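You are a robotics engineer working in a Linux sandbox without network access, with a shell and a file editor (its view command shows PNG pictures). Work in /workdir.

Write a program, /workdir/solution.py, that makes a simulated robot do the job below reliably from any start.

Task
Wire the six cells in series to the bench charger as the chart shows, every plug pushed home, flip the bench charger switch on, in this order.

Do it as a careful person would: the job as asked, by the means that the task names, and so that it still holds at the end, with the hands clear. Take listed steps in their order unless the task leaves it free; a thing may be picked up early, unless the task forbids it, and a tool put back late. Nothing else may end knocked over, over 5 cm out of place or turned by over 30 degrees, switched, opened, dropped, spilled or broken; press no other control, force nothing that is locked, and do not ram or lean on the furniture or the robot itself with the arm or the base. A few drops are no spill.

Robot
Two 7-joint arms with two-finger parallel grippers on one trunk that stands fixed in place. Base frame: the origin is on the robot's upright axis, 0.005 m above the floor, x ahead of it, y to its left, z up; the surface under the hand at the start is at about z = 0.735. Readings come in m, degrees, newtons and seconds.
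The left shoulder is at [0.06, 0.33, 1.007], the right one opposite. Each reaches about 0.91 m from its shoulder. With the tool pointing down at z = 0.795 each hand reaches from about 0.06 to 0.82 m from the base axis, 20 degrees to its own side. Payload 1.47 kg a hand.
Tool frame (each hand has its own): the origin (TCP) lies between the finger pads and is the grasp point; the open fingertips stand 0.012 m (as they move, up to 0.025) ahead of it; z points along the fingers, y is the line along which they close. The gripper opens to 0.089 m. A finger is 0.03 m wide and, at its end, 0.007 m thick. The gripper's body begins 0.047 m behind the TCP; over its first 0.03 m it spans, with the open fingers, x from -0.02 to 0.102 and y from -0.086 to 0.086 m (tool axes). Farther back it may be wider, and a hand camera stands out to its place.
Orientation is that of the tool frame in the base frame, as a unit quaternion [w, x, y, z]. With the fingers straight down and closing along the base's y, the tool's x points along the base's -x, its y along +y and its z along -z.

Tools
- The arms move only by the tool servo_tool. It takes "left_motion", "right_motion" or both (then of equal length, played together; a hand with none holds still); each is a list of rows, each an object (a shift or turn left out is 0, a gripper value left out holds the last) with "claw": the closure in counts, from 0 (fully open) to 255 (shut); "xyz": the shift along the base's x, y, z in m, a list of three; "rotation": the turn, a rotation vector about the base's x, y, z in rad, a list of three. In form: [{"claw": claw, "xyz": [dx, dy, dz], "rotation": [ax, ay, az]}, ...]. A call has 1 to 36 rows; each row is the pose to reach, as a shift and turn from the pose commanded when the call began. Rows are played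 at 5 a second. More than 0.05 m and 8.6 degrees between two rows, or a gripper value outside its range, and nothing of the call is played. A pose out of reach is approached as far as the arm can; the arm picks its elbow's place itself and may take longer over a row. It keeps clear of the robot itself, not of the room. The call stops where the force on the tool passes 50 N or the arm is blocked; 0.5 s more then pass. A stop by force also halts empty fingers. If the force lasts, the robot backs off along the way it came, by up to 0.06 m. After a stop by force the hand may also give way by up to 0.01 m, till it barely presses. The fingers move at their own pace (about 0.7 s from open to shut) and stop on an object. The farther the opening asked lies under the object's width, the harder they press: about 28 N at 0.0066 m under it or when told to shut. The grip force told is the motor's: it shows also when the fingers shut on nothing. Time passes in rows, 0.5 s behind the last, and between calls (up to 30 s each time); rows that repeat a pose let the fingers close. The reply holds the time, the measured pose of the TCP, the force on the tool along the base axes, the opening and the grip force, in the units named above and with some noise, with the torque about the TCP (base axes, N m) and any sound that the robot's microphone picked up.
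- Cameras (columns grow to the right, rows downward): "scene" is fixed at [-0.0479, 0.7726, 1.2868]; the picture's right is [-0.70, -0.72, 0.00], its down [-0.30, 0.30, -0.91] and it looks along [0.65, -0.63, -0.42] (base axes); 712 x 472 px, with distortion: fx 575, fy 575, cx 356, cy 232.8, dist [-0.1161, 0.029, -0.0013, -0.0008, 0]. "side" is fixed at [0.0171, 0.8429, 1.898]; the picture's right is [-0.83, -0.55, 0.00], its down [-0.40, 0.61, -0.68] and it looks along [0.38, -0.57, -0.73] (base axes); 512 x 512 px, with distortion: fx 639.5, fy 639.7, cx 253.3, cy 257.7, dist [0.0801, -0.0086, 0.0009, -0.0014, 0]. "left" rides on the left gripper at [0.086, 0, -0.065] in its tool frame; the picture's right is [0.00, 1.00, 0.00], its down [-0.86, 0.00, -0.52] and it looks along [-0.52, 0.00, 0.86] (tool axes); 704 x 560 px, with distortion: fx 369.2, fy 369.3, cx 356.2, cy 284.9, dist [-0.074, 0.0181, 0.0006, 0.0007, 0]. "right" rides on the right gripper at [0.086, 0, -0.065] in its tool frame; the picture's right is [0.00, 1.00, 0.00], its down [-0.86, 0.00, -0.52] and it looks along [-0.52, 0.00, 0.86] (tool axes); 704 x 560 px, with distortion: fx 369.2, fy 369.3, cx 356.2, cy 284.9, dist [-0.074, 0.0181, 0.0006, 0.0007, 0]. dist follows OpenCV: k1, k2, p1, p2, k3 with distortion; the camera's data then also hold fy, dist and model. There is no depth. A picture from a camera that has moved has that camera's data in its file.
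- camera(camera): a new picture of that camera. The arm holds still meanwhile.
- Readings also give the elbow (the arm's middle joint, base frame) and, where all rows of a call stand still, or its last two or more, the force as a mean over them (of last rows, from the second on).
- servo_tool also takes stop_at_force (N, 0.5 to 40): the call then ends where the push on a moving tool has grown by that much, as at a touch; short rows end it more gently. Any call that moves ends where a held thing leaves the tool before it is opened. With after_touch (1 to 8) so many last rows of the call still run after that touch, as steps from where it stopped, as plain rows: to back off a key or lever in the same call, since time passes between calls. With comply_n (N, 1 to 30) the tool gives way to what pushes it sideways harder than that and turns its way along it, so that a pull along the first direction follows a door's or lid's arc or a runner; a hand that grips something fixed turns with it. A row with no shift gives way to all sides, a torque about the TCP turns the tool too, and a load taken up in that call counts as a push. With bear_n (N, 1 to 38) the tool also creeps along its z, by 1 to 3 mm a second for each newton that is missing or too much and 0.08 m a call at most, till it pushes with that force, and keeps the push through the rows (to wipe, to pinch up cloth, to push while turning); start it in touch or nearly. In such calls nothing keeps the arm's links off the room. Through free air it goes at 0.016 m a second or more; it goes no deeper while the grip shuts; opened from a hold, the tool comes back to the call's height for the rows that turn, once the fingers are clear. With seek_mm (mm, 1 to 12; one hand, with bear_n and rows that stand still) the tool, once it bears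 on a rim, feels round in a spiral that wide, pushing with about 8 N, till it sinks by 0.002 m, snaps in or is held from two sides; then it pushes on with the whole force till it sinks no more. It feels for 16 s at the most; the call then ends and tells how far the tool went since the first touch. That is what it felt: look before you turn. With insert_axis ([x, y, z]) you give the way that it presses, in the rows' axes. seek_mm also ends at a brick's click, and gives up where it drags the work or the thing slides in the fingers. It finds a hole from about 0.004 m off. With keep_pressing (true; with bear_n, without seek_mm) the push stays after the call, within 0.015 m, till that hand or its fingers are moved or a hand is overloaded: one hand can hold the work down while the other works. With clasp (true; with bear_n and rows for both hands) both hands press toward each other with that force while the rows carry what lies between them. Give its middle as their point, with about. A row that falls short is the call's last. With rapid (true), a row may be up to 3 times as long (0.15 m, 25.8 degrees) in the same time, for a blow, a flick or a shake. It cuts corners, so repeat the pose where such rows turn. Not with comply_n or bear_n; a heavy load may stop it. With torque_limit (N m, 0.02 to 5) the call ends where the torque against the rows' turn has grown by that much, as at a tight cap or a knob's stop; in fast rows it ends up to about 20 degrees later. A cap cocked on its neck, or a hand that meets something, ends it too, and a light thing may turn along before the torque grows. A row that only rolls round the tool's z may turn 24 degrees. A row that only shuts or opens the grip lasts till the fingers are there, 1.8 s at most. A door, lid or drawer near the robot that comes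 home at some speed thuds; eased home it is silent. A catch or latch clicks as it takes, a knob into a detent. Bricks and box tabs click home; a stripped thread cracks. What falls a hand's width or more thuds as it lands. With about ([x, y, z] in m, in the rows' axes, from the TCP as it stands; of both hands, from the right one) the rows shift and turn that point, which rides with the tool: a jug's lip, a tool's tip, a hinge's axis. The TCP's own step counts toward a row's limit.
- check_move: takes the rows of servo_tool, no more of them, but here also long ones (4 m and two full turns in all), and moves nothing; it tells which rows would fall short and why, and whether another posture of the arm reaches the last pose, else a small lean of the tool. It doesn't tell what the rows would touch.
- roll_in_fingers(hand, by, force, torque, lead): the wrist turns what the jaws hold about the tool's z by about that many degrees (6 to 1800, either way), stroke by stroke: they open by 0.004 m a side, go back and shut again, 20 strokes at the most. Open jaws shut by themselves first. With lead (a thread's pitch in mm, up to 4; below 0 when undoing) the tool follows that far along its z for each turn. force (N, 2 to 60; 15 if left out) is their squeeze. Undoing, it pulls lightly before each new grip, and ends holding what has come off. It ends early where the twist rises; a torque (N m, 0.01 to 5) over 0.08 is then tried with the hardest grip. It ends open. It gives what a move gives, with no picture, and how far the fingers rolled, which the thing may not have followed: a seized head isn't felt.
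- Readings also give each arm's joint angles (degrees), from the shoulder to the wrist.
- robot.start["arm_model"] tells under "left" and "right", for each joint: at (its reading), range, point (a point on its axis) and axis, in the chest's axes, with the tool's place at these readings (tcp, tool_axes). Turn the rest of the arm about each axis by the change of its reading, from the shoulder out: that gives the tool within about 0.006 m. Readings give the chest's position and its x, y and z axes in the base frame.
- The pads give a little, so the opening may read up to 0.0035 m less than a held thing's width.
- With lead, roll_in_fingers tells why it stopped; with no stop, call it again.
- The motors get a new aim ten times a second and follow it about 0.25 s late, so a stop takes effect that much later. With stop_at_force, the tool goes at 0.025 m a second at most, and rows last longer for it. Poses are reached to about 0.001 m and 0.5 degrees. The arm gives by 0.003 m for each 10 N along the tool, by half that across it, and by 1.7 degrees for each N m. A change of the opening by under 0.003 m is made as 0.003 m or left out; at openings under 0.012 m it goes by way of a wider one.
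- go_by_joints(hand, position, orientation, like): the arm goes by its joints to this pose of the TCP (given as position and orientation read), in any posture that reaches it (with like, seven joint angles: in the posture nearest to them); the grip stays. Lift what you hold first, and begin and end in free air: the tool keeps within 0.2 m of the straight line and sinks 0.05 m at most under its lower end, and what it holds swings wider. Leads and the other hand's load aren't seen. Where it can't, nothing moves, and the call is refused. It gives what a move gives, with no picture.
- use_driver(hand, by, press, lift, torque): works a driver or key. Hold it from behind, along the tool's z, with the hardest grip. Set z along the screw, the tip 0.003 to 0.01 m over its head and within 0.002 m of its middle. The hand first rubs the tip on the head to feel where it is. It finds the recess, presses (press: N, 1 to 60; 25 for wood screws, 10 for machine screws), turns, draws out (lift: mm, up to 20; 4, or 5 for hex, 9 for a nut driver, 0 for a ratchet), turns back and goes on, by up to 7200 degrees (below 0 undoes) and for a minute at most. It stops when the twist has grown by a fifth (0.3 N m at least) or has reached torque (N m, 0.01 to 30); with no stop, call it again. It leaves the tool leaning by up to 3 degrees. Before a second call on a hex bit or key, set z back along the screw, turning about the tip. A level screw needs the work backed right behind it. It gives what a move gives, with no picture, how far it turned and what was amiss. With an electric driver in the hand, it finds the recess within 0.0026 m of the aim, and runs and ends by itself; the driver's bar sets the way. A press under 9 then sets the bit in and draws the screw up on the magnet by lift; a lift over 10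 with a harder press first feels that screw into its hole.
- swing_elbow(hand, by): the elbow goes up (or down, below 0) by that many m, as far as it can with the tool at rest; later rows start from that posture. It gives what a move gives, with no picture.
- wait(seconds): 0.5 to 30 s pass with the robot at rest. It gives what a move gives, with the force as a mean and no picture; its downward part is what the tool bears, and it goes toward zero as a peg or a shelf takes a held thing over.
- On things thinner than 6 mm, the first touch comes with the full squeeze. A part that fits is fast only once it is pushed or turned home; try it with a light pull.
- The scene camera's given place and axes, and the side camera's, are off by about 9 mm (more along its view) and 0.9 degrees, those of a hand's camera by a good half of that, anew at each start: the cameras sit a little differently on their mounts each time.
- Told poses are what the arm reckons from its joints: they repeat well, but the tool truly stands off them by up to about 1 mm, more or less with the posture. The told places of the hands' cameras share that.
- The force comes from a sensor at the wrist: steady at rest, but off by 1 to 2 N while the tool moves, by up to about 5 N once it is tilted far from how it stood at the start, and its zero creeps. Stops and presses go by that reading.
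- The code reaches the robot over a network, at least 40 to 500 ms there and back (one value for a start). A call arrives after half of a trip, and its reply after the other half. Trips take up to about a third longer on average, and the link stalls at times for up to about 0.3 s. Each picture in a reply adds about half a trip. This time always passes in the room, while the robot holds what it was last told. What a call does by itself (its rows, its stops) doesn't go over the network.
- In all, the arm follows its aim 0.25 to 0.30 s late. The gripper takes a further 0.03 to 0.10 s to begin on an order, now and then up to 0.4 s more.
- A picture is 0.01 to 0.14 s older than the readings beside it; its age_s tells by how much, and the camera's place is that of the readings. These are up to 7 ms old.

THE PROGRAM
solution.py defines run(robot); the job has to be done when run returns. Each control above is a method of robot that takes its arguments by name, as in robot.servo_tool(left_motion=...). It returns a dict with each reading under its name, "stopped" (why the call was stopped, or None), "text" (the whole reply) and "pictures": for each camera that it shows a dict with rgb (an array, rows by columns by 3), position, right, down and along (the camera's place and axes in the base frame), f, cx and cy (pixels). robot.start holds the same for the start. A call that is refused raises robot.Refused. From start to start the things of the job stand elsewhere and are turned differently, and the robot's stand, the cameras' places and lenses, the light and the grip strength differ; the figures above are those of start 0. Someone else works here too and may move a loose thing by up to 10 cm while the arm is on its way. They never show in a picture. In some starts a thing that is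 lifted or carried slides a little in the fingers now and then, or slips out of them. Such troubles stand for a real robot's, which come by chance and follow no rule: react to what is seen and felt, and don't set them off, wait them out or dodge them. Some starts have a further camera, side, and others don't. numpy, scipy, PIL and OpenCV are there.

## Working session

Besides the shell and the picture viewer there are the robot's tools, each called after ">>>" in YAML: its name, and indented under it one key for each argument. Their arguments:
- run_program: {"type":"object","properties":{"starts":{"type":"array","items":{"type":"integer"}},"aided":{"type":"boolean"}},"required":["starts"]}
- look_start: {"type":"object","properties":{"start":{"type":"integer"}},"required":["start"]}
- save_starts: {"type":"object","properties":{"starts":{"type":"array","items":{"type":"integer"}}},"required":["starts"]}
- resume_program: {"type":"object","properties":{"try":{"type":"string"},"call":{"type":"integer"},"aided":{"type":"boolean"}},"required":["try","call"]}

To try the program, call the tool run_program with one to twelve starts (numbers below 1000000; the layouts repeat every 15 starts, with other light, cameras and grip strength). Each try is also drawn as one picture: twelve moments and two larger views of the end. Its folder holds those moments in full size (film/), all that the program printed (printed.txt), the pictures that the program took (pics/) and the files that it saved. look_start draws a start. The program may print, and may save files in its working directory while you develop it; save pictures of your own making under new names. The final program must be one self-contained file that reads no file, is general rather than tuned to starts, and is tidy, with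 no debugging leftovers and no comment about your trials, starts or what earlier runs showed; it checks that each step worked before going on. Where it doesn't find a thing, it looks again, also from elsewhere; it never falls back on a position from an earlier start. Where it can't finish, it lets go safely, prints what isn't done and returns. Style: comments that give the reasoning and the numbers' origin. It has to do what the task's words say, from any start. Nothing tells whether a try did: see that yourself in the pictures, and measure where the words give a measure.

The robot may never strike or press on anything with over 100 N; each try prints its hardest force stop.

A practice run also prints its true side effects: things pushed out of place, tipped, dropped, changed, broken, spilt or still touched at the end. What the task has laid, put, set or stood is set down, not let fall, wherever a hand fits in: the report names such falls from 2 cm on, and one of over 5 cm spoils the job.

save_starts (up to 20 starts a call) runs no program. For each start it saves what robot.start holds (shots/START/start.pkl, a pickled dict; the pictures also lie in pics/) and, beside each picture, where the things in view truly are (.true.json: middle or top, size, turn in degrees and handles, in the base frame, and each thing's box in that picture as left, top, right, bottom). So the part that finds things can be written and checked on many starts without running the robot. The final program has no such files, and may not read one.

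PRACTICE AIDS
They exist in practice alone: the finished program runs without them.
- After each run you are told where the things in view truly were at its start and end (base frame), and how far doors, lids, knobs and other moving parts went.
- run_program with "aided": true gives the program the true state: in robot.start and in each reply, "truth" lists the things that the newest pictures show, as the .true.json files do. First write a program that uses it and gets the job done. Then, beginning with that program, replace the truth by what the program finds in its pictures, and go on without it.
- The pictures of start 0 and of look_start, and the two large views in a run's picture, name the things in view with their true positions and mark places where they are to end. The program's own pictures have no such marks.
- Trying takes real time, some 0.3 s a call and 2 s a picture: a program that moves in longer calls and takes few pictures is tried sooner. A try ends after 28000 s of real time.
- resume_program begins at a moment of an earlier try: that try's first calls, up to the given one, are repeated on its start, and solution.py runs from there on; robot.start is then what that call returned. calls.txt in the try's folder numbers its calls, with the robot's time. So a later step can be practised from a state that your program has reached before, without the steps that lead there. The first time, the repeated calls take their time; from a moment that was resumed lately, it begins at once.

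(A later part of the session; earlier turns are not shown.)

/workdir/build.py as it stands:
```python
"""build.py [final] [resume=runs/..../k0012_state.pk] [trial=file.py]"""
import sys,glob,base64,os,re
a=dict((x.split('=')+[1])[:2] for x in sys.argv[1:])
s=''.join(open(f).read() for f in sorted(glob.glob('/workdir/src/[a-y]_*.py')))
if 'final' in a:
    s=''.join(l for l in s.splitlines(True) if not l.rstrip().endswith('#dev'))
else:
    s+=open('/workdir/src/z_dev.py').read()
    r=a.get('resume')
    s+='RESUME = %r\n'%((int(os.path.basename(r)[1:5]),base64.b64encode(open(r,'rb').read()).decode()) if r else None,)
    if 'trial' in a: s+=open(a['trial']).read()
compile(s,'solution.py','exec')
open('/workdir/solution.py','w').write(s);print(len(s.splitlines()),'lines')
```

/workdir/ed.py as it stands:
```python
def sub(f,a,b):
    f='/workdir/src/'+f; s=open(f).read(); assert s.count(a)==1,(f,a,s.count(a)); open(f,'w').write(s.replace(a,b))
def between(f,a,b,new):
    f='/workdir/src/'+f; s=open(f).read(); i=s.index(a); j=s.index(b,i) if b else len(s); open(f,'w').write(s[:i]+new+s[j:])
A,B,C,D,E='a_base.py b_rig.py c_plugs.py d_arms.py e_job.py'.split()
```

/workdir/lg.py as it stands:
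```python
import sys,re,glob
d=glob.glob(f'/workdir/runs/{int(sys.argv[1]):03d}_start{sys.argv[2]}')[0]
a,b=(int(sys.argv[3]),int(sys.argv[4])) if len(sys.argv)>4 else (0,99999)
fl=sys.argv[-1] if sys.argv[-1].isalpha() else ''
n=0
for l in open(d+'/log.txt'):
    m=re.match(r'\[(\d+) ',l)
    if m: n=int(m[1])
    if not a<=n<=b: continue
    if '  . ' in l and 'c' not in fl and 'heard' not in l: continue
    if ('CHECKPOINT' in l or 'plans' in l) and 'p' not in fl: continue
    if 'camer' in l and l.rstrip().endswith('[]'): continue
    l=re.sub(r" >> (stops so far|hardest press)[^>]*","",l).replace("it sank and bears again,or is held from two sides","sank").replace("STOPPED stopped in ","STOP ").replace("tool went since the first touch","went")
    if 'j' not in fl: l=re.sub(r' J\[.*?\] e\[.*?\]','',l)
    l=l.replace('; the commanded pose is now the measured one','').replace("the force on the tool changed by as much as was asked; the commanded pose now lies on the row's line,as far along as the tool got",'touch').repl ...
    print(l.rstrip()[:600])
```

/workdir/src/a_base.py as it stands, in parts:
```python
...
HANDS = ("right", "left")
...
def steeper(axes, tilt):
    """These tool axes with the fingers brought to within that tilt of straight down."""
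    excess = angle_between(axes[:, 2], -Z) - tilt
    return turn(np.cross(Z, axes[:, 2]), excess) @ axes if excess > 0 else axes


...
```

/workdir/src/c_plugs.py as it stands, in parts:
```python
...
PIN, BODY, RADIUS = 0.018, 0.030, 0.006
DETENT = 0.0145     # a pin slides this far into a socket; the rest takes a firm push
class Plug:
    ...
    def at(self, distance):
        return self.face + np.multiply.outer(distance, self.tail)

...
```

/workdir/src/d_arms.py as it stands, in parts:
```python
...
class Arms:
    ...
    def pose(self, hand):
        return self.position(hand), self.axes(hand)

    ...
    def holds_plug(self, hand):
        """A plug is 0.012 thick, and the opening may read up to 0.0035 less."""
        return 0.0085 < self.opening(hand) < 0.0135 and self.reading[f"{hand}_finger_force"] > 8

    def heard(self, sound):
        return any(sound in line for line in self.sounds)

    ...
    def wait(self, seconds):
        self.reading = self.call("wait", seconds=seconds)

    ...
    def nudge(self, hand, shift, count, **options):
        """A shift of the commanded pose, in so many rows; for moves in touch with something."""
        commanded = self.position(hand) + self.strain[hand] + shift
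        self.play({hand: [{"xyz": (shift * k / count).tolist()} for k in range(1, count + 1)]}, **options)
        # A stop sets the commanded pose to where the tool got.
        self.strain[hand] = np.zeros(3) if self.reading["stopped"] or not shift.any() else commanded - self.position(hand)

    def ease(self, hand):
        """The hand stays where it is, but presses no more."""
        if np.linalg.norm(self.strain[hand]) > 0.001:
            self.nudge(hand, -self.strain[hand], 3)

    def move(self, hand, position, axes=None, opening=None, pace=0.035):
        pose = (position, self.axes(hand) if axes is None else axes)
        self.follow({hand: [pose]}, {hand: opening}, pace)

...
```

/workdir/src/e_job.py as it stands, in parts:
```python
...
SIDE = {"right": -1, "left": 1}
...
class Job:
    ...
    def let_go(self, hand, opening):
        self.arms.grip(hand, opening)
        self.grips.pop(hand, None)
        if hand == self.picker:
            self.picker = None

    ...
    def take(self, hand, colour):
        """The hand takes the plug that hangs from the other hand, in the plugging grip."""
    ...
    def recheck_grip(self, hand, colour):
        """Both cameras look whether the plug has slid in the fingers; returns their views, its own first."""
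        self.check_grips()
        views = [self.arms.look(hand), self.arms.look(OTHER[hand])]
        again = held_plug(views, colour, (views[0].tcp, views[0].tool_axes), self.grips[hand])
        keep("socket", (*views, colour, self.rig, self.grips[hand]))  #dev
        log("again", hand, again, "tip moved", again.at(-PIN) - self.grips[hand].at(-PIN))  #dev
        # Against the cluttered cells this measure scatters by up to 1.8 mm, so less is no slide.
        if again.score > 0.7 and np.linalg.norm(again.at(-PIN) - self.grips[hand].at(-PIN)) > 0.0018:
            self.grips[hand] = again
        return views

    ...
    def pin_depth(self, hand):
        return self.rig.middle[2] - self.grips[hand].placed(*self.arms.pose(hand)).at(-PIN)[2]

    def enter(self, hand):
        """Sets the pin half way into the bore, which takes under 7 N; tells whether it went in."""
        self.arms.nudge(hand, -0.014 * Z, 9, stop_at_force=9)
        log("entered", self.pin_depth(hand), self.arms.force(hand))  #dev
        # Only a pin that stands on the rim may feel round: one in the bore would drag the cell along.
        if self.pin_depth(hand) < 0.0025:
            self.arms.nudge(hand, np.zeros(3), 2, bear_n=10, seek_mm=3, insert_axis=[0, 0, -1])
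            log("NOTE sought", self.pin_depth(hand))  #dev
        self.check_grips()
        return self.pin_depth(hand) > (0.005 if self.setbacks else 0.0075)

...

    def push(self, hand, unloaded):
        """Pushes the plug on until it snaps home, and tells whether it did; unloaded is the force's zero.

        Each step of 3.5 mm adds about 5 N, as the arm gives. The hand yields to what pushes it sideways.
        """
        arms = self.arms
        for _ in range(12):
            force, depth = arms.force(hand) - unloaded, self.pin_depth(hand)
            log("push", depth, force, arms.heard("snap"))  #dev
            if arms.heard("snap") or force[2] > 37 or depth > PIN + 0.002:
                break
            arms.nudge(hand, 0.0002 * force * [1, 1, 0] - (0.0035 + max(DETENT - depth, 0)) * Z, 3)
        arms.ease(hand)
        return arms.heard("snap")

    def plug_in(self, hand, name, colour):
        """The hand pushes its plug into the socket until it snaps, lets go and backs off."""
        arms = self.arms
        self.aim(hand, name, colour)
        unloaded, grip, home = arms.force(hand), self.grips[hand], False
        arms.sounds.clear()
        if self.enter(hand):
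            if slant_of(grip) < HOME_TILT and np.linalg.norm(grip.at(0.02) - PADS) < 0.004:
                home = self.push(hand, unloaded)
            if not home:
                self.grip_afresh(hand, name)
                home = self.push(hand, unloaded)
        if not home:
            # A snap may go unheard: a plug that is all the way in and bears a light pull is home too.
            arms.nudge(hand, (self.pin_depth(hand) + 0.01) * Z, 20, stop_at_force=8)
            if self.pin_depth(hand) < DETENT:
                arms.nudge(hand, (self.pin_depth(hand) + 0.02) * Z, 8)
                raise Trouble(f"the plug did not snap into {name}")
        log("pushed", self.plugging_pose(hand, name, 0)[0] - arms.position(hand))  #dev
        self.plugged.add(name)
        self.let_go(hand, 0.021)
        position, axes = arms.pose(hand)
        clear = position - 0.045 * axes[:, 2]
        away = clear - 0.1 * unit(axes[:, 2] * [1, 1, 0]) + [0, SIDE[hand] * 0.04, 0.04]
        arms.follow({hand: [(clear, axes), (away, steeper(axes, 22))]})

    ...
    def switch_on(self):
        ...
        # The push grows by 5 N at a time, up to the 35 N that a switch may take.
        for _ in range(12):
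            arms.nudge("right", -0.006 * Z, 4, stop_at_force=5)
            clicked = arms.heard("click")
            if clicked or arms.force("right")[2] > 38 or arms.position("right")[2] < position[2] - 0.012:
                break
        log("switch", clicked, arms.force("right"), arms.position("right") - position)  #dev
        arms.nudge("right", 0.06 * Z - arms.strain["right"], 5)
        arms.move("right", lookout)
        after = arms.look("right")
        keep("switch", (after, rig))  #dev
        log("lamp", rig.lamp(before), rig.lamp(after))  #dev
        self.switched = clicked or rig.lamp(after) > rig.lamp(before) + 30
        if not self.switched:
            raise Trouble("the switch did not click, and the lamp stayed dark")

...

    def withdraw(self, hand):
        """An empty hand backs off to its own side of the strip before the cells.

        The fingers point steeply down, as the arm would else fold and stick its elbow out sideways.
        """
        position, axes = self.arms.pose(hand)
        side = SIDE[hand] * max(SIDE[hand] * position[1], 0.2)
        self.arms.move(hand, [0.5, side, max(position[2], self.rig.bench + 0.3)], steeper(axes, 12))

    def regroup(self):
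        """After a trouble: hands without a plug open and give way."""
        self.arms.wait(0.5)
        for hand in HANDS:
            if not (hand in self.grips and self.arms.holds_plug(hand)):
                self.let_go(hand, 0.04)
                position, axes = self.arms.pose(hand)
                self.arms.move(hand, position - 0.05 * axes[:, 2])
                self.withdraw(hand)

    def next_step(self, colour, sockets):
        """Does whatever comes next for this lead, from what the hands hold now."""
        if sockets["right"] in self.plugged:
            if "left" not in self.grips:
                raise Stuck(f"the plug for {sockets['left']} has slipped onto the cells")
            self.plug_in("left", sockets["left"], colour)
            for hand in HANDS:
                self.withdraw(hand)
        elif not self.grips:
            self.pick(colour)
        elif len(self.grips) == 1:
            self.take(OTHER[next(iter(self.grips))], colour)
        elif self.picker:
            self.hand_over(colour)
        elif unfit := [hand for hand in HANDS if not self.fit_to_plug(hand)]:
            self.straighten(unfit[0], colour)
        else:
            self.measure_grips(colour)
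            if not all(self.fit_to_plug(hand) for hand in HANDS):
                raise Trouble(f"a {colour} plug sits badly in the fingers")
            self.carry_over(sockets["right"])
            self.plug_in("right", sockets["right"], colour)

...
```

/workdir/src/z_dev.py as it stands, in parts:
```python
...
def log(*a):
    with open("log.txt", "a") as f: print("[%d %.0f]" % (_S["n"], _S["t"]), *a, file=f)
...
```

```bash
cd /workdir && python lg.py 20 113 670 760 c | cut -c1-200 | head -90
```

```text
[670 1092]   . go_by  3s | R [0.6081,-0.2315,1.0384] F[0.4,-0.6,0.9] op 0.0209/0
[671 1093]   . servo  1s | R [0.608,-0.2314,1.0384] F[0.2,-0.7,0.9] op 0.0000/23
[672 1093] rocker 552 (array([-0.035, -0.263,  0.002]), array([-0.007, -0.244,  0.002]))
[673 1096]   . servo  2s | R [0.6874,-0.1907,0.9379] F[0.3,-0.6,1.1] op 0.0000/22
[674 1098]   . servo  2s | R [0.6877,-0.1908,0.8869] F[0.5,-0.7,1.1] op 0.0000/22
[675 1099]   . servo {'stop_at_force': 5} 1s | R [0.6878,-0.1908,0.8807] F[0.4,-0.4,1.0] op 0.0000/22
[676 1101]   . servo {'stop_at_force': 5} 2s | R [0.6879,-0.191,0.8784] F[0.0,-0.6,2.3] op 0.0000/22 STOP row 4 (right hand): touch
[677 1103]   . servo {'stop_at_force': 5} 1s | R [0.6877,-0.1912,0.8783] F[-0.5,-0.9,1.9] op 0.0000/22 STOP row 4 (right hand): touch
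[678 1104]   . servo {'stop_at_force': 5} 2s | R [0.6877,-0.1912,0.8783] F[-0.5,-0.9,2.0] op 0.0000/24 STOP row 4 (right hand): touch
[679 1106]   . servo {'stop_at_force': 5} 1s | R [0.6877,-0.1913,0.8783] F[-0.3,-0.8,1.9] op 0.0000/23 STOP row 4 (right hand): touch
[680 1107]   . servo {'stop_at_force': 5} 2s | R [0.6877,-0.1914,0.8783] F[-0.4,-0.8,1.7] op 0.0000/23 STOP row 4 (right hand): touch
[681 1109]   . servo {'stop_at_force': 5} 2s | R [0.6878,-0.1912,0.8784] F[-0.2,-0.7,1.5] op 0.0000/22 STOP row 4 (right hand): touch
[682 1110]   . servo {'stop_at_force': 5} 2s | R [0.6876,-0.1913,0.8783] F[-0.5,-0.7,1.7] op 0.0000/22 STOP row 4 (right hand): touch
[683 1112]   . servo {'stop_at_force': 5} 1s | R [0.6876,-0.1914,0.8783] F[-0.4,-0.8,1.8] op 0.0000/22 STOP row 4 (right hand): touch
[684 1113]   . servo {'stop_at_force': 5} 1s | R [0.6877,-0.1913,0.8784] F[-0.4,-0.6,1.8] op 0.0000/23 STOP row 4 (right hand): touch
[685 1115]   . servo {'stop_at_force': 5} 2s | R [0.6876,-0.1914,0.8783] F[-0.4,-0.6,1.7] op 0.0000/22 STOP row 4 (right hand): touch
[686 1116]   . servo {'stop_at_force': 5} 2s | R [0.6877,-0.1912,0.8784] F[-0.6,-0.8,1.7] op 0.0000/22 STOP row 4 (right hand): touch
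[686 1116] switch False [-0.6 -0.8  1.7] [ 0.     -0.0004  0.0012]
[687 1118]   . servo  2s | R [0.6874,-0.1915,0.9379] F[0.5,-0.5,0.7] op 0.0000/22
[688 1120]   . servo  2s | R [0.608,-0.2302,1.0388] F[0.4,-0.4,0.9] op 0.0000/22
[689 1120] lamp 14.634903 14.762695
[689 1120] TROUBLE the switch did not click, and the lamp stayed dark
[693 1122]   . wait {'seconds': 0.5} 1s | R [0.608,-0.23,1.0387] F[0.4,-0.4,0.8] op 0.0000/22 | L [0.5004,0.3528,1.0509] F[-1.3,0.9,0.7] op 0.0203/0
[694 1123]   . servo  1s | R [0.608,-0.23,1.0387] F[0.5,-0.4,0.9] op 0.0400/0
[695 1125]   . servo  1s | R [0.5893,-0.2392,1.0842] F[0.5,-0.6,0.8] op 0.0400/0
[696 1127]   . servo  2s | R [0.4995,-0.239,1.084] F[0.4,-0.4,1.0] op 0.0400/0
[697 1129]   . servo  1s | L [0.5004,0.3529,1.0509] F[-1.3,0.9,0.6] op 0.0403/0
[698 1130]   . servo  1s | L [0.4977,0.3629,1.0998] F[-1.3,0.9,0.7] op 0.0403/0
[699 1132]   . servo  1s | L [0.4997,0.3625,1.0996] F[-1.2,1.0,0.6] op 0.0403/0
[700 1134]   . go_by  1s | R [0.6083,-0.1809,1.0389] F[0.2,-0.5,1.0] op 0.0400/0
[701 1135]   . servo  1s | R [0.6081,-0.1811,1.0392] F[0.2,-0.6,0.9] op 0.0000/22
[702 1135] rocker 579 (array([-0.036, -0.263,  0.002]), array([-0.006, -0.243,  0.002]))
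[703 1137]   . servo  2s | R [0.6873,-0.1909,0.9368] F[0.4,-0.6,1.0] op 0.0000/22
[704 1139]   . servo  2s | R [0.6869,-0.1898,0.8873] F[0.3,-0.5,1.2] op 0.0000/23
[705 1141]   . servo  1s | R [0.6881,-0.1901,0.8877] F[0.3,-0.5,1.1] op 0.0000/22
[706 1143]   . servo  1s | R [0.6878,-0.1911,0.8865] F[0.2,-0.3,0.8] op 0.0000/23
[707 1144]   . servo {'stop_at_force': 5} 1s | R [0.6879,-0.191,0.8812] F[0.5,-0.6,1.0] op 0.0000/22
[708 1146]   . servo {'stop_at_force': 5} 2s | R [0.6877,-0.1911,0.8781] F[0.0,-0.5,1.9] op 0.0000/23 STOP row 4 (right hand): touch
[709 1147]   . servo {'stop_at_force': 5} 1s | R [0.6876,-0.1912,0.8781] F[-0.3,-0.8,1.9] op 0.0000/23 STOP row 4 (right hand): touch
[710 1149]   . servo {'stop_at_force': 5} 2s | R [0.6874,-0.1913,0.878] F[-0.4,-0.9,2.0] op 0.0000/23 STOP row 4 (right hand): touch
[711 1150]   . servo {'stop_at_force': 5} 1s | R [0.6875,-0.1913,0.878] F[-0.4,-0.8,1.8] op 0.0000/23 STOP row 4 (right hand): touch
[712 1152]   . servo {'stop_at_force': 5} 1s | R [0.6875,-0.1914,0.878] F[-0.2,-0.9,1.7] op 0.0000/23 STOP row 4 (right hand): touch
[713 1153]   . servo {'stop_at_force': 5} 2s | R [0.6874,-0.1915,0.878] F[-0.2,-0.9,1.7] op 0.0000/23 STOP row 4 (right hand): touch
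[714 1155]   . servo {'stop_at_force': 5} 2s | R [0.6876,-0.1912,0.8781] F[-0.3,-0.8,1.9] op 0.0000/23 STOP row 4 (right hand): touch
[715 1156]   . servo {'stop_at_force': 5} 2s | R [0.6875,-0.1913,0.878] F[-0.3,-0.9,1.8] op 0.0000/22 STOP row 4 (right hand): touch
[716 1158]   . servo {'stop_at_force': 5} 2s | R [0.6875,-0.1914,0.878] F[-0.4,-0.8,1.7] op 0.0000/23 STOP row 4 (right hand): touch
[717 1159]   . servo {'stop_at_force': 5} 2s | R [0.6875,-0.1915,0.878] F[-0.4,-0.8,1.7] op 0.0000/22 STOP row 4 (right hand): touch
[718 1160]   . servo {'stop_at_force': 5} 2s | R [0.6876,-0.1913,0.8781] F[-0.2,-0.8,1.6] op 0.0000/22 STOP row 4 (right hand): touch
[718 1160] switch False [-0.2 -0.8  1.6] [-0.     -0.0009  0.0009]
[719 1162]   . servo  1s | R [0.6878,-0.1911,0.9378] F[0.4,-0.7,0.8] op 0.0000/23
[720 1164]   . servo  2s | R [0.6074,-0.1803,1.0389] F[0.4,-0.7,0.8] op 0.0000/22
[721 1164] lamp 15.644264 17.256706
[721 1164] TROUBLE the switch did not click, and the lamp stayed dark
[725 1166]   . wait {'seconds': 0.5} 1s | R [0.6075,-0.1804,1.0389] F[0.3,-0.6,0.7] op 0.0000/22 | L [0.4996,0.3628,1.0997] F[-1.3,1.0,0.5] op 0.0403/0
[726 1168]   . servo  1s | R [0.6075,-0.1804,1.0389] F[0.3,-0.6,0.7] op 0.0400/0
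[727 1170]   . servo  1s | R [0.5886,-0.1901,1.0839] F[0.4,-0.6,0.8] op 0.0400/0
[728 1172]   . servo  1s | R [0.4995,-0.199,1.084] F[0.3,-0.6,0.9] op 0.0400/0
[729 1173]   . servo  1s | L [0.4996,0.3628,1.0997] F[-1.3,0.9,0.7] op 0.0403/0
[730 1174]   . servo  1s | L [0.4968,0.3725,1.1481] F[-1.3,0.9,0.9] op 0.0403/0
[731 1176]   . servo  1s | L [0.4998,0.3727,1.148] F[-1.4,1.0,0.6] op 0.0403/0
[732 1178]   . go_by  1s | R [0.6082,-0.2612,1.0385] F[0.5,-0.5,1.1] op 0.0400/0
[733 1179]   . servo  1s | R [0.6082,-0.2613,1.0388] F[0.4,-0.6,0.9] op 0.0000/23
[734 1179] rocker 572 (array([-0.035, -0.263,  0.002]), array([-0.007, -0.244,  0.002]))
[735 1182]   . servo  2s | R [0.6872,-0.1911,0.9379] F[0.2,-0.6,1.0] op 0.0000/23
[736 1184]   . servo  2s | R [0.6875,-0.1905,0.8859] F[0.4,-0.6,1.2] op 0.0000/22
[737 1185]   . servo  1s | R [0.6875,-0.1902,0.8883] F[0.5,-0.4,0.9] op 0.0000/23
[738 1187]   . servo  1s | R [0.6884,-0.1915,0.8871] F[0.3,-0.6,1.0] op 0.0000/23
[739 1188]   . servo {'stop_at_force': 5} 1s | R [0.6882,-0.1915,0.8811] F[0.4,-0.7,0.8] op 0.0000/23
[740 1190]   . servo {'stop_at_force': 5} 1s | R [0.6882,-0.1916,0.8779] F[0.6,-1.0,4.6] op 0.0000/23
[741 1191]   . servo {'stop_at_force': 5} 2s | R [0.688,-0.1916,0.875] F[1.2,-0.9,2.0] op 0.0000/23 STOP row 4 (right hand): touch >> heard: click
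[741 1191] switch True [ 1.2 -0.9  2. ] [ 0.0003 -0.0008 -0.0022]
[742 1193]   . servo  2s | R [0.6879,-0.1915,0.9345] F[0.6,-0.7,0.7] op 0.0000/22
[743 1196]   . servo  2s | R [0.6079,-0.2608,1.0393] F[0.3,-0.5,0.8] op 0.0000/22
[744 1196] lamp 11.206314 146.34781
[745 1198]   . go_by  2s | R [0.3806,-0.3394,1.1003] F[0.3,-0.6,1.0] op 0.0000/22
[746 1201]   . go_by  2s | L [0.3803,0.34,1.1] F[-1.1,0.7,0.2] op 0.0403/0
```

```bash
cd /workdir && rm -rf src_v3 && cp -r src src_v3 && cat > /tmp/e.py <<'EOF'
from ed import *
# recheck
sub(E,'''        # Against the cluttered cells this measure scatters by up to 1.8 mm, so less is no slide.
        if again.score > 0.7 and np.linalg.norm(again.at(-PIN) - self.grips[hand].at(-PIN)) > 0.0018:
            self.grips[hand] = again
''','''        # Against the cluttered cells this measure scatters by 2 mm along the plug and up to 5 mm across
        # it. Less counts as a slide only after a setback, since the pin can feel its way that far.
        slid = again.at(-PIN) - self.grips[hand].at(-PIN)
        scatter = 0.002 if self.setbacks % 2 else 0.005
        if again.score > 0.75 and (abs(slid @ again.tail) > 0.002 or np.linalg.norm(slid) > scatter):
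            self.grips[hand] = again
''')
sub(E,'''        return self.pin_depth(hand) > (0.005 if self.setbacks else 0.0075)''','''        return self.pin_depth(hand) > 0.004''')
between(E,'    def push(self, hand, unloaded):','    def plug_in(','''    def push(self, hand, unloaded):
        """Pushes the plug on until it snaps home, and tells whether it did; unloaded is the force's zero.

        Each step of 3.5 mm adds about 4 N, as the arm gives. The hand yields to what pushes it sideways.
        From some 30 N on the plug slides between the pads, so more is tried only after a setback.
        """
        arms, snapped = self.arms, False
        for _ in range(13):
            force, depth = arms.force(hand) - unloaded, self.pin_depth(hand)
            log("push", depth, force, arms.heard("snap"))  #dev
            # The snap comes up to 2 mm before the plug bottoms, so a firm step follows it.
            if (snapped and force[2] > 14) or force[2] > (36 if self.setbacks else 27) or depth > PIN + 0.003:
                break
            snapped = arms.heard("snap")
            arms.nudge(hand, 0.0002 * force * [1, 1, 0] - (0.0035 + max(DETENT - depth, 0)) * Z, 3)
        arms.ease(hand)
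        return arms.heard("snap")

''')
between(E,'        arms.sounds.clear()\n        # The push grows by 5 N','        arms.move("right", lookout)','''        unloaded = arms.force("right")
        arms.sounds.clear()
        arms.nudge("right", -0.016 * Z, 10, stop_at_force=3)
        # Each step adds about 4 N, up to the 35 N that a switch may take.
        for _ in range(14):
            if arms.heard("click") or (arms.force("right") - unloaded)[2] > 36 or arms.position("right")[2] < position[2] - 0.01:
                break
            arms.nudge("right", -0.0035 * Z, 3)
        clicked = arms.heard("click")
        log("switch", clicked, arms.force("right"), arms.position("right") - position)  #dev
        arms.nudge("right", 0.06 * Z - arms.strain["right"], 6)
''')
between(E,'    def withdraw(self, hand):','    def next_step(','''    def withdraw(self, hand):
        """An empty hand backs off to its own side of the strip before the cells.

        The fingers point steeply down, as the arm would else fold and stick its elbow out sideways.
        """
        position, axes = self.arms.pose(hand)
        side = SIDE[hand] * np.clip(SIDE[hand] * position[1], 0.2, 0.36)
        height = self.rig.bench + np.clip(position[2] - self.rig.bench, 0.3, 0.4)
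        self.arms.move(hand, [0.5, side, height], steeper(axes, 12))

    def regroup(self):
        """After a trouble: hands without a plug open and give way."""
        self.arms.wait(0.5)
        for hand in HANDS:
            if not (hand in self.grips and self.arms.holds_plug(hand)):
                self.let_go(hand, 0.04)
                position, axes = self.arms.pose(hand)
                self.arms.move(hand, position - 0.05 * axes[:, 2])
                self.withdraw(hand)

''')
EOF
python /tmp/e.py 2>&1 || (cp /tmp/e.py e7.py && python e7.py); python build.py; ls runs/020_start105/*state* | tail -12
```

```text
1466 lines
runs/020_start105/k0549_state.pk
runs/020_start105/k0552_state.pk
runs/020_start105/k0566_state.pk
runs/020_start105/k0582_state.pk
runs/020_start105/k0597_state.pk
runs/020_start105/k0614_state.pk
runs/020_start105/k0628_state.pk
runs/020_start105/k0660_state.pk
runs/020_start105/k0690_state.pk
runs/020_start105/k0720_state.pk
runs/020_start105/k0751_state.pk
runs/020_start105/k0781_state.pk
```

```bash
cd /workdir && diff src_v3/e_job.py src/e_job.py | head -80
```

```text
384,385c384,388
<         # Against the cluttered cells this measure scatters by up to 1.8 mm, so less is no slide.
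<         if again.score > 0.7 and np.linalg.norm(again.at(-PIN) - self.grips[hand].at(-PIN)) > 0.0018:
---
>         # Against the cluttered cells this measure scatters by 2 mm along the plug and up to 5 mm across
>         # it. Less counts as a slide only after a setback, since the pin can feel its way that far.
>         slid = again.at(-PIN) - self.grips[hand].at(-PIN)
>         scatter = 0.002 if self.setbacks % 2 else 0.005
>         if again.score > 0.75 and (abs(slid @ again.tail) > 0.002 or np.linalg.norm(slid) > scatter):
419c422
<         return self.pin_depth(hand) > (0.005 if self.setbacks else 0.0075)
---
>         return self.pin_depth(hand) > 0.004
436c439,440
<         Each step of 3.5 mm adds about 5 N, as the arm gives. The hand yields to what pushes it sideways.
---
>         Each step of 3.5 mm adds about 4 N, as the arm gives. The hand yields to what pushes it sideways.
>         From some 30 N on the plug slides between the pads, so more is tried only after a setback.
438,439c442,443
<         arms = self.arms
<         for _ in range(12):
---
>         arms, snapped = self.arms, False
>         for _ in range(13):
442c446,447
<             if arms.heard("snap") or force[2] > 37 or depth > PIN + 0.002:
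---
>             # The snap comes up to 2 mm before the plug bottoms, so a firm step follows it.
>             if (snapped and force[2] > 14) or force[2] > (36 if self.setbacks else 27) or depth > PIN + 0.003:
443a449
>             snapped = arms.heard("snap")
490a497
>         unloaded = arms.force("right")
492,496c499,502
<         # The push grows by 5 N at a time, up to the 35 N that a switch may take.
<         for _ in range(12):
<             arms.nudge("right", -0.006 * Z, 4, stop_at_force=5)
<             clicked = arms.heard("click")
<             if clicked or arms.force("right")[2] > 38 or arms.position("right")[2] < position[2] - 0.012:
---
>         arms.nudge("right", -0.016 * Z, 10, stop_at_force=3)
>         # Each step adds about 4 N, up to the 35 N that a switch may take.
>         for _ in range(14):
>             if arms.heard("click") or (arms.force("right") - unloaded)[2] > 36 or arms.position("right")[2] < position[2] - 0.01:
497a504,505
>             arms.nudge("right", -0.0035 * Z, 3)
>         clicked = arms.heard("click")
499c507
<         arms.nudge("right", 0.06 * Z - arms.strain["right"], 5)
---
>         arms.nudge("right", 0.06 * Z - arms.strain["right"], 6)
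521,522c529,531
<         side = SIDE[hand] * max(SIDE[hand] * position[1], 0.2)
<         self.arms.move(hand, [0.5, side, max(position[2], self.rig.bench + 0.3)], steeper(axes, 12))
---
>         side = SIDE[hand] * np.clip(SIDE[hand] * position[1], 0.2, 0.36)
>         height = self.rig.bench + np.clip(position[2] - self.rig.bench, 0.3, 0.4)
>         self.arms.move(hand, [0.5, side, height], steeper(axes, 12))
```

>>> run_program:
  starts: [114,115,116,117,118,119,120,121,122,123]

```text
start 114: the program ran to its end; ended at 996 s after 609 calls; force stops 0; side effects: none; picture: runs/021_start114/film.png
truly, at the start (base frame, m): blue lead middle [0.539, 0.173, 0.745]; blue plug middle [0.496, 0.174, 0.737], turned -109.0 degrees; blue plug middle [0.482, 0.135, 0.737], turned -109.0 degrees; blue lead middle [0.622, 0.398, 0.734]; blue plug middle [0.551, 0.352, 0.737], turned -43.0 degrees; blue plug middle [0.582, 0.323, 0.737], turned -43.0 degrees; blue lead middle [0.497, 0.386, 0.734]; blue plug middle [0.424, 0.429, 0.737], turned -106.0 degrees; blue plug middle [0.413, 0.388, 0.737], turned -106.0 degrees; blue lead middle [0.832, 0.328, 0.734]; blue plug middle [0.751, 0.305, 0.737], turned -59.0 degrees; blue plug middle [0.772, 0.269, 0.737], turned -59.0 degrees; blue lead middle [0.757, 0.475, 0.734]; blue plug middle [0.685, 0.43, 0.737], turned -43.0 degrees; blue plug middle [0.716, 0.401, 0.737], turned -43.0 degrees; red lead middle [0.733, -0.275, 0.736]
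truly, at the end (base frame, m): blue lead middle [0.594, 0.017, 0.896]; blue plug middle [0.626, 0.009, 0.838], turned -66.0 degrees; blue plug middle [0.618, 0.056, 0.838], turned 149.0 degrees; blue lead middle [0.731, 0.137, 0.878]; blue plug middle [0.693, 0.159, 0.838], turned 127.0 degrees; blue plug middle [0.7, 0.112, 0.838], turned -25.0 degrees; blue lead middle [0.711, 0.05, 0.92]; blue plug middle [0.715, 0.023, 0.838], turned 54.0 degrees; blue plug middle [0.707, 0.07, 0.838], turned 88.0 degrees; blue lead middle [0.652, 0.164, 0.885]; blue plug middle [0.686, 0.201, 0.838], turned 117.0 degrees; blue plug middle [0.597, 0.186, 0.838], turned -20.0 degrees; blue lead middle [0.64, 0.123, 0.876]; blue plug middle [0.604, 0.145, 0.838], turned 116.0 degrees; blue plug middle [0.612, 0.098, 0.838], turned -17.0 degrees; red lead middle [0.782, -0.053, 0.858]
all plugs are home and the charger is on
calls 609 sim 995.5 real 2014

start 115: the program ran to its end; ended at 978 s after 597 calls; force stops 0; side effects: none; picture: runs/021_start115/film.png
truly, at the start (base frame, m): blue lead middle [0.545, 0.324, 0.75]; blue plug middle [0.468, 0.324, 0.753], turned -88.0 degrees; blue plug middle [0.469, 0.282, 0.753], turned -88.0 degrees; blue lead middle [0.498, 0.456, 0.75]; blue plug middle [0.417, 0.48, 0.753], turned -92.0 degrees; blue plug middle [0.415, 0.438, 0.753], turned -92.0 degrees; blue lead middle [0.584, 0.55, 0.75]; blue plug middle [0.5, 0.553, 0.753], turned -78.0 degrees; blue plug middle [0.509, 0.512, 0.753], turned -78.0 degrees; blue lead middle [0.776, 0.388, 0.75]; blue plug middle [0.694, 0.41, 0.753], turned -91.0 degrees; blue plug middle [0.694, 0.368, 0.753], turned -91.0 degrees; blue lead middle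 [0.79, 0.487, 0.75]; blue plug middle [0.713, 0.52, 0.753], turned -99.0 degrees; blue plug middle [0.706, 0.478, 0.753], turned -99.0 degrees; red lead middle [0.75, -0.134, 0.75]
truly, at the end (base frame, m): blue lead middle [0.614, 0.113, 0.931]; blue plug middle [0.603, 0.097, 0.855], turned 76.0 degrees; blue plug middle [0.6, 0.145, 0.855], turned 72.0 degrees; blue lead middle [0.725, 0.125, 0.895]; blue plug middle [0.69, 0.15, 0.855], turned 127.0 degrees; blue plug middle [0.692, 0.102, 0.855], turned -27.0 degrees; blue lead middle [0.679, 0.214, 0.936]; blue plug middle [0.687, 0.192, 0.855], turned 64.0 degrees; blue plug middle [0.684, 0.24, 0.855], turned 89.0 degrees; blue lead middle [0.655, 0.264, 0.909]; blue plug middle [0.682, 0.282, 0.855], turned 112.0 degrees; blue plug middle [0.592, 0.276, 0.855], turned -21.0 degrees; blue lead middle [0.587, 0.215, 0.935]; blue plug middle [0.597, 0.186, 0.855], turned 61.0 degrees; blue plug middle [0.594, 0.235, 0.855], turned 87.0 degrees; red lead middle [0.754, 0.014, 0.878]
all plugs are home and the charger is on
calls 597 sim 977.9 real 2067

start 116: the program ran to its end; ended at 1017 s after 564 calls; force stops 0; side effects: none; picture: runs/021_start116/film.png
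truly, at the start (base frame, m): blue lead middle [0.506, 0.258, 0.746]; blue plug middle [0.421, 0.257, 0.749], turned -75.0 degrees; blue plug middle [0.432, 0.216, 0.749], turned -75.0 degrees; blue lead middle [0.646, 0.341, 0.746]; blue plug middle [0.564, 0.36, 0.749], turned -88.0 degrees; blue plug middle [0.565, 0.318, 0.749], turned -88.0 degrees; blue lead middle [0.526, 0.373, 0.746]; blue plug middle [0.464, 0.401, 0.749], turned -123.0 degrees; blue plug middle [0.442, 0.366, 0.749], turned -123.0 degrees; blue lead middle [0.812, 0.224, 0.746]; blue plug middle [0.733, 0.255, 0.749], turned -97.0 degrees; blue plug middle [0.728, 0.213, 0.749], turned -97.0 degrees; blue lead middle [0.862, 0.367, 0.746]; blue plug middle [0.779, 0.352, 0.749], turned -65.0 degrees; blue plug middle [0.797, 0.314, 0.749], turned -65.0 degrees; red lead middle [0.524, -0.245, 0.746]
truly, at the end (base frame, m): blue lead middle [0.71, -0.016, 0.892]; blue plug middle [0.677, 0.014, 0.85], turned 127.0 degrees; blue plug middle [0.673, -0.034, 0.85], turned -36.0 degrees; blue lead middle [0.579, 0.002, 0.932]; blue plug middle [0.584, -0.027, 0.85], turned 54.0 degrees; blue plug middle [0.587, 0.021, 0.85], turned 83.0 degrees; blue lead middle [0.707, 0.06, 0.889]; blue plug middle [0.68, 0.056, 0.85], turned 102.0 degrees; blue plug middle [0.684, 0.104, 0.85], turned -66.0 degrees; blue lead middle [0.627, 0.083, 0.89]; blue plug middle [0.595, 0.113, 0.85], turned 127.0 degrees; blue plug middle [0.591, 0.063, 0.85], turned -24.0 degrees; blue lead middle [0.64, 0.171, 0.923]; blue plug middle [0.597, 0.154, 0.85], turned 57.0 degrees; blue plug middle [0.688, 0.146, 0.85], turned 71.0 degrees; red lead middle [0.722, -0.134, 0.88]
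all plugs are home and the charger is on
calls 564 sim 1016.4 real 1996

start 117: the program ran to its end; ended at 1178 s after 603 calls; force stops 0; side effects: none; picture: runs/021_start117/film.png
truly, at the start (base frame, m): blue lead middle [0.683, 0.259, 0.739]; blue plug middle [0.604, 0.239, 0.742], turned -57.0 degrees; blue plug middle [0.627, 0.204, 0.742], turned -57.0 degrees; blue lead middle [0.671, 0.323, 0.739]; blue plug middle [0.591, 0.351, 0.742], turned -95.0 degrees; blue plug middle [0.587, 0.31, 0.742], turned -95.0 degrees; blue lead middle [0.674, 0.424, 0.739]; blue plug middle [0.59, 0.435, 0.742], turned -83.0 degrees; blue plug middle [0.595, 0.393, 0.742], turned -83.0 degrees; blue lead middle [0.81, 0.245, 0.739]; blue plug middle [0.73, 0.274, 0.742], turned -96.0 degrees; blue plug middle [0.726, 0.232, 0.742], turned -96.0 degrees; blue lead middle [0.853, 0.38, 0.739]; blue plug middle [0.77, 0.366, 0.742], turned -66.0 degrees; blue plug middle [0.787, 0.327, 0.742], turned -66.0 degrees; red lead middle [0.652, -0.296, 0.739]
truly, at the end (base frame, m): blue lead middle [0.652, -0.022, 0.886]; blue plug middle [0.613, 0.009, 0.843], turned 130.0 degrees; blue plug middle [0.619, -0.039, 0.844], turned -42.0 degrees; blue lead middle [0.73, 0.084, 0.883]; blue plug middle [0.693, 0.108, 0.843], turned 129.0 degrees; blue plug middle [0.698, 0.061, 0.844], turned -30.0 degrees; blue lead middle [0.74, -0.006, 0.883]; blue plug middle [0.703, 0.019, 0.843], turned 128.0 degrees; blue plug middle [0.708, -0.029, 0.843], turned -36.0 degrees; blue lead middle [0.64, 0.074, 0.882]; blue plug middle [0.603, 0.098, 0.843], turned 128.0 degrees; blue plug middle [0.609, 0.05, 0.843], turned -26.0 degrees; blue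 lead middle [0.652, 0.116, 0.887]; blue plug middle [0.688, 0.15, 0.844], turned 101.0 degrees; blue plug middle [0.599, 0.14, 0.843], turned -14.0 degrees; red lead middle [0.774, -0.106, 0.864]
all plugs are home and the charger is on
calls 603 sim 1178.0 real 2261

start 118: the program ran to its end; ended at 1031 s after 577 calls; force stops 0; side effects: none; picture: runs/021_start118/film.png
truly, at the start (base frame, m): blue lead middle [0.567, 0.195, 0.748]; blue plug middle [0.487, 0.224, 0.751], turned -95.0 degrees; blue plug middle [0.483, 0.182, 0.751], turned -95.0 degrees; blue lead middle [0.661, 0.219, 0.748]; blue plug middle [0.603, 0.281, 0.751], turned -122.0 degrees; blue plug middle [0.581, 0.245, 0.751], turned -122.0 degrees; blue lead middle [0.59, 0.371, 0.748]; blue plug middle [0.505, 0.367, 0.751], turned -73.0 degrees; blue plug middle [0.518, 0.327, 0.751], turned -73.0 degrees; blue lead middle [0.865, 0.192, 0.748]; blue plug middle [0.78, 0.194, 0.751], turned -77.0 degrees; blue plug middle [0.79, 0.153, 0.751], turned -77.0 degrees; blue lead middle [0.839, 0.287, 0.748]; blue plug middle [0.756, 0.305, 0.751], turned -87.0 degrees; blue plug middle [0.758, 0.263, 0.751], turned -87.0 degrees; red lead middle [0.548, -0.315, 0.75]
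truly, at the end (base frame, m): blue lead middle [0.701, 0.024, 0.933]; blue plug middle [0.706, -0.005, 0.852], turned 51.0 degrees; blue plug middle [0.711, 0.043, 0.852], turned 89.0 degrees; blue lead middle [0.602, -0.055, 0.933]; blue plug middle [0.607, -0.085, 0.852], turned 48.0 degrees; blue plug middle [0.612, -0.037, 0.852], turned 84.0 degrees; blue lead middle [0.733, -0.078, 0.893]; blue plug middle [0.701, -0.047, 0.852], turned 123.0 degrees; blue plug middle [0.696, -0.094, 0.852], turned -40.0 degrees; blue lead middle [0.673, 0.062, 0.892]; blue plug middle [0.715, 0.084, 0.852], turned 85.0 degrees; blue plug middle [0.625, 0.095, 0.852], turned -16.0 degrees; blue lead middle [0.651, 0.023, 0.886]; blue plug middle [0.623, 0.054, 0.852], turned 114.0 degrees; blue plug middle [0.616, 0.004, 0.852], turned -22.0 degrees; red lead middle [0.745, -0.191, 0.88]
all plugs are home and the charger is on
calls 577 sim 1030.7 real 2064

start 119: the program ran to its end; ended at 1094 s after 600 calls; force stops 0; side effects: none; picture: runs/021_start119/film.png
truly, at the start (base frame, m): blue lead middle [0.48, 0.134, 0.743]; blue plug middle [0.423, 0.127, 0.744], turned -96.0 degrees; blue plug middle [0.418, 0.085, 0.744], turned -95.0 degrees; blue lead middle [0.518, 0.322, 0.741]; blue plug middle [0.436, 0.3, 0.744], turned -60.0 degrees; blue plug middle [0.458, 0.263, 0.744], turned -60.0 degrees; blue lead middle [0.662, 0.367, 0.741]; blue plug middle [0.581, 0.39, 0.744], turned -91.0 degrees; blue plug middle [0.58, 0.348, 0.744], turned -91.0 degrees; blue lead middle [0.83, 0.197, 0.741]; blue plug middle [0.771, 0.257, 0.744], turned -121.0 degrees; blue plug middle [0.749, 0.221, 0.745], turned -121.0 degrees; blue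 lead middle [0.757, 0.254, 0.741]; blue plug middle [0.675, 0.275, 0.744], turned -90.0 degrees; blue plug middle [0.675, 0.233, 0.744], turned -90.0 degrees; red lead middle [0.639, -0.31, 0.741]
truly, at the end (base frame, m): blue lead middle [0.678, 0.057, 0.893]; blue plug middle [0.645, 0.086, 0.846], turned 167.0 degrees; blue plug middle [0.644, 0.038, 0.846], turned 41.0 degrees; blue lead middle [0.679, -0.033, 0.888]; blue plug middle [0.644, -0.004, 0.846], turned 132.0 degrees; blue plug middle [0.644, -0.052, 0.846], turned -38.0 degrees; blue lead middle [0.588, -0.031, 0.885]; blue plug middle [0.554, -0.004, 0.846], turned 126.0 degrees; blue plug middle [0.554, -0.052, 0.846], turned -31.0 degrees; blue lead middle [0.602, 0.148, 0.876]; blue plug middle [0.555, 0.128, 0.846], turned -121.0 degrees; blue plug middle [0.645, 0.128, 0.846], turned 155.0 degrees; blue lead middle [0.588, 0.06, 0.883]; blue plug middle [0.555, 0.086, 0.846], turned 121.0 degrees; blue plug middle [0.554, 0.038, 0.846], turned -20.0 degrees; red lead middle [0.7, -0.137, 0.867]
all plugs are home and the charger is on
calls 600 sim 1094.1 real 2150

start 120: the program ran to its end; ended at 896 s after 556 calls; force stops 0; side effects: none; picture: runs/021_start120/film.png
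truly, at the start (base frame, m): blue lead middle [0.474, 0.168, 0.74]; blue plug middle [0.409, 0.222, 0.743], turned -115.0 degrees; blue plug middle [0.391, 0.184, 0.743], turned -115.0 degrees; blue lead middle [0.584, 0.35, 0.74]; blue plug middle [0.517, 0.402, 0.743], turned -113.0 degrees; blue plug middle [0.501, 0.363, 0.743], turned -113.0 degrees; blue lead middle [0.672, 0.424, 0.74]; blue plug middle [0.612, 0.484, 0.743], turned -120.0 degrees; blue plug middle [0.591, 0.447, 0.743], turned -120.0 degrees; blue lead middle [0.816, 0.338, 0.74]; blue plug middle [0.732, 0.326, 0.743], turned -67.0 degrees; blue plug middle [0.748, 0.288, 0.743], turned -67.0 degrees; blue lead middle [0.833, 0.4, 0.74]; blue plug middle [0.763, 0.444, 0.743], turned -109.0 degrees; blue plug middle [0.748, 0.405, 0.743], turned -105.0 degrees; red lead middle [0.566, -0.226, 0.74]
truly, at the end (base frame, m): blue lead middle [0.666, 0.056, 0.926]; blue plug middle [0.672, 0.028, 0.844], turned 56.0 degrees; blue plug middle [0.672, 0.076, 0.844], turned 87.0 degrees; blue lead middle [0.668, 0.145, 0.926]; blue plug middle [0.672, 0.118, 0.844], turned 61.0 degrees; blue plug middle [0.672, 0.166, 0.844], turned 85.0 degrees; blue lead middle [0.576, 0.058, 0.925]; blue plug middle [0.582, 0.027, 0.844], turned 59.0 degrees; blue plug middle [0.582, 0.076, 0.845], turned 86.0 degrees; blue lead middle [0.616, 0.14, 0.883]; blue plug middle [0.582, 0.166, 0.844], turned 125.0 degrees; blue plug middle [0.582, 0.117, 0.844], turned -20.0 degrees; blue lead middle [0.622, 0.229, 0.917]; blue plug middle [0.582, 0.207, 0.845], turned 55.0 degrees; blue plug middle [0.672, 0.208, 0.844], turned 72.0 degrees; red lead middle [0.726, -0.054, 0.862]
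all plugs are home and the charger is on
calls 556 sim 896.2 real 1894

start 121: the program ran to its end; ended at 997 s after 559 calls; force stops 0; side effects: none; picture: runs/021_start121/film.png
truly, at the start (base frame, m): blue lead middle [0.53, 0.211, 0.746]; blue plug middle [0.464, 0.262, 0.749], turned -114.0 degrees; blue plug middle [0.446, 0.224, 0.749], turned -114.0 degrees; blue lead middle [0.64, 0.313, 0.746]; blue plug middle [0.565, 0.352, 0.749], turned -102.0 degrees; blue plug middle [0.556, 0.311, 0.749], turned -102.0 degrees; blue lead middle [0.558, 0.36, 0.746]; blue plug middle [0.484, 0.402, 0.749], turned -105.0 degrees; blue plug middle [0.474, 0.361, 0.749], turned -105.0 degrees; blue lead middle [0.819, 0.248, 0.746]; blue plug middle [0.735, 0.257, 0.749], turned -82.0 degrees; blue plug middle [0.741, 0.216, 0.749], turned -82.0 degrees; blue lead middle [0.781, 0.329, 0.746]; blue plug middle [0.727, 0.395, 0.749], turned -126.0 degrees; blue plug middle [0.703, 0.361, 0.749], turned -126.0 degrees; red lead middle [0.719, -0.295, 0.745]
truly, at the end (base frame, m): blue lead middle [0.696, -0.007, 0.931]; blue plug middle [0.698, -0.033, 0.85], turned 53.0 degrees; blue plug middle [0.699, 0.015, 0.85], turned 85.0 degrees; blue lead middle [0.643, -0.011, 0.889]; blue plug middle [0.61, 0.018, 0.85], turned 123.0 degrees; blue plug middle [0.608, -0.03, 0.85], turned -30.0 degrees; blue lead middle [0.7, 0.083, 0.931]; blue plug middle [0.701, 0.057, 0.85], turned 58.0 degrees; blue plug middle [0.702, 0.105, 0.85], turned 86.0 degrees; blue lead middle [0.666, 0.123, 0.898]; blue plug middle [0.703, 0.147, 0.85], turned 102.0 degrees; blue plug middle [0.613, 0.15, 0.85], turned -19.0 degrees; blue lead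 middle [0.604, 0.089, 0.93]; blue plug middle [0.611, 0.06, 0.85], turned 60.0 degrees; blue plug middle [0.612, 0.108, 0.85], turned 86.0 degrees; red lead middle [0.75, -0.117, 0.868]
all plugs are home and the charger is on
calls 559 sim 997.0 real 1980

start 122: the program ran to its end; ended at 1007 s after 610 calls; force stops 0; side effects: none; picture: runs/021_start122/film.png
truly, at the start (base frame, m): blue lead middle [0.64, 0.281, 0.746]; blue plug middle [0.556, 0.286, 0.749], turned -79.0 degrees; blue plug middle [0.563, 0.245, 0.749], turned -79.0 degrees; blue lead middle [0.568, 0.355, 0.746]; blue plug middle [0.497, 0.4, 0.749], turned -108.0 degrees; blue plug middle [0.484, 0.36, 0.749], turned -108.0 degrees; blue lead middle [0.742, 0.384, 0.746]; blue plug middle [0.693, 0.434, 0.749], turned -126.0 degrees; blue plug middle [0.669, 0.4, 0.749], turned -126.0 degrees; blue lead middle [0.811, 0.221, 0.746]; blue plug middle [0.747, 0.277, 0.749], turned -116.0 degrees; blue plug middle [0.728, 0.239, 0.749], turned -116.0 degrees; blue lead middle [0.856, 0.378, 0.746]; blue plug middle [0.772, 0.372, 0.749], turned -71.0 degrees; blue plug middle [0.785, 0.332, 0.749], turned -72.0 degrees; red lead middle [0.669, -0.264, 0.745]
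truly, at the end (base frame, m): blue lead middle [0.731, 0.096, 0.89]; blue plug middle [0.7, 0.126, 0.85], turned 128.0 degrees; blue plug middle [0.694, 0.078, 0.85], turned -26.0 degrees; blue lead middle [0.681, 0.017, 0.931]; blue plug middle [0.685, -0.011, 0.85], turned 50.0 degrees; blue plug middle [0.69, 0.036, 0.85], turned 85.0 degrees; blue lead middle [0.584, 0.009, 0.915]; blue plug middle [0.595, -0.002, 0.85], turned 81.0 degrees; blue plug middle [0.6, 0.046, 0.85], turned 166.0 degrees; blue lead middle [0.641, 0.107, 0.889]; blue plug middle [0.61, 0.136, 0.85], turned 120.0 degrees; blue plug middle [0.605, 0.088, 0.85], turned -25.0 degrees; blue lead middle [0.66, 0.143, 0.896]; blue plug middle [0.704, 0.168, 0.85], turned 95.0 degrees; blue plug middle [0.615, 0.177, 0.85], turned -19.0 degrees; red lead middle [0.733, -0.101, 0.873]
all plugs are home and the charger is on
calls 610 sim 1006.7 real 2082

start 123: the program ran to its end; ended at 1050 s after 571 calls; force stops 0; side effects: none; picture: runs/021_start123/film.png
truly, at the start (base frame, m): blue lead middle [0.569, 0.198, 0.736]; blue plug middle [0.501, 0.241, 0.739], turned -117.0 degrees; blue plug middle [0.482, 0.204, 0.739], turned -117.0 degrees; blue lead middle [0.676, 0.322, 0.736]; blue plug middle [0.59, 0.329, 0.739], turned -75.0 degrees; blue plug middle [0.601, 0.289, 0.739], turned -75.0 degrees; blue lead middle [0.565, 0.423, 0.736]; blue plug middle [0.482, 0.407, 0.739], turned -65.0 degrees; blue plug middle [0.5, 0.369, 0.739], turned -65.0 degrees; blue lead middle [0.838, 0.19, 0.736]; blue plug middle [0.774, 0.245, 0.739], turned -116.0 degrees; blue plug middle [0.756, 0.207, 0.739], turned -116.0 degrees; blue lead middle [0.787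, 0.322, 0.736]; blue plug middle [0.731, 0.385, 0.739], turned -124.0 degrees; blue plug middle [0.707, 0.351, 0.739], turned -124.0 degrees; red lead middle [0.532, -0.267, 0.736]
truly, at the end (base frame, m): blue lead middle [0.626, -0.014, 0.88]; blue plug middle [0.593, 0.01, 0.84], turned 121.0 degrees; blue plug middle [0.59, -0.038, 0.84], turned -14.0 degrees; blue lead middle [0.722, 0.061, 0.882]; blue plug middle [0.689, 0.094, 0.84], turned 131.0 degrees; blue plug middle [0.686, 0.046, 0.84], turned -42.0 degrees; blue lead middle [0.676, -0.016, 0.922]; blue plug middle [0.68, -0.044, 0.84], turned 48.0 degrees; blue plug middle [0.683, 0.004, 0.84], turned 88.0 degrees; blue lead middle [0.643, 0.16, 0.912]; blue plug middle [0.602, 0.141, 0.84], turned 49.0 degrees; blue plug middle [0.691, 0.136, 0.84], turned 78.0 degrees; blue lead middle [0.589, 0.082, 0.921]; blue plug middle [0.596, 0.052, 0.84], turned 57.0 degrees; blue plug middle [0.599, 0.1, 0.84], turned 88.0 degrees; red lead middle [0.731, -0.137, 0.865]
all plugs are home and the charger is on
calls 571 sim 1049.8 real 2147
```

```bash
cd /workdir; python sm.py 21 t 2>&1 | grep -v sought | cut -c1-220; grep -h "\] switch\|\] lamp" runs/021*/log.txt
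```

```text
== runs/021_start114
   !![362] TROUBLE the fingers missed the hanging blue plug
   
== runs/021_start115
   !![317] TROUBLE the plug did not snap into charger-
   !![406] NOTE afresh 0.008054002497041357
   !![548] TROUBLE the plug did not snap into 4+
   
== runs/021_start116
   
== runs/021_start117
   !![187] TROUBLE the plug did not snap into 2+
   
== runs/021_start118
   
== runs/021_start119
   !![432] NOTE afresh 0.008793524026085686
   
== runs/021_start120

== runs/021_start121
   
== runs/021_start122
   !![337] NOTE afresh 0.008490048493708269
   !![405] TROUBLE a move of the right and left hand fell short (out of reach)
   !![438] NOTE afresh 0.009851265019088618
   
== runs/021_start123
   !![391] NOTE afresh 0.006895845958747149
   
[604 987] switch True [-0.4 -0.1  8.5] [ 0.0017 -0.     -0.0025]
[607 991] lamp 12.185181 162.44467
[592 969] switch True [-0.3 -1.2  5.4] [ 0.0013 -0.0002 -0.0023]
[595 973] lamp 14.509155 114.69537
[559 1007] switch True [-1.  -0.6  6.8] [ 0.0016 -0.0002 -0.0014]
[562 1012] lamp 12.803726 85.14969
[598 1168] switch True [-0.6 -1.1  4.9] [ 0.0014  0.0002 -0.0018]
[601 1172] lamp 11.791641 72.33356
[572 1020] switch True [-0.8  0.   5.6] [ 0.0018 -0.0008 -0.0023]
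[575 1025] lamp 11.552467 151.25034
[595 1085] switch True [ 0.4 -0.9  4.3] [ 0.0011  0.     -0.0024]
[598 1089] lamp 13.434181 150.5267
[551 888] switch True [ 0.5 -0.2  4.7] [ 0.0014 -0.     -0.0031]
[554 892] lamp 13.913132 152.10248
[554 987] switch True [ 1.2 -0.9  5.1] [ 0.001  -0.0004 -0.0018]
[557 991] lamp 12.672012 145.18161
[605 998] switch True [-1.3 -1.6  9.7] [ 0.0017 -0.0004 -0.0027]
[608 1002] lamp 13.386131 96.47116
[566 1040] switch True [ 0.2 -0.1  4.4] [ 0.0016 -0.0002 -0.0023]
[569 1044] lamp 15.14119 170.32971
```

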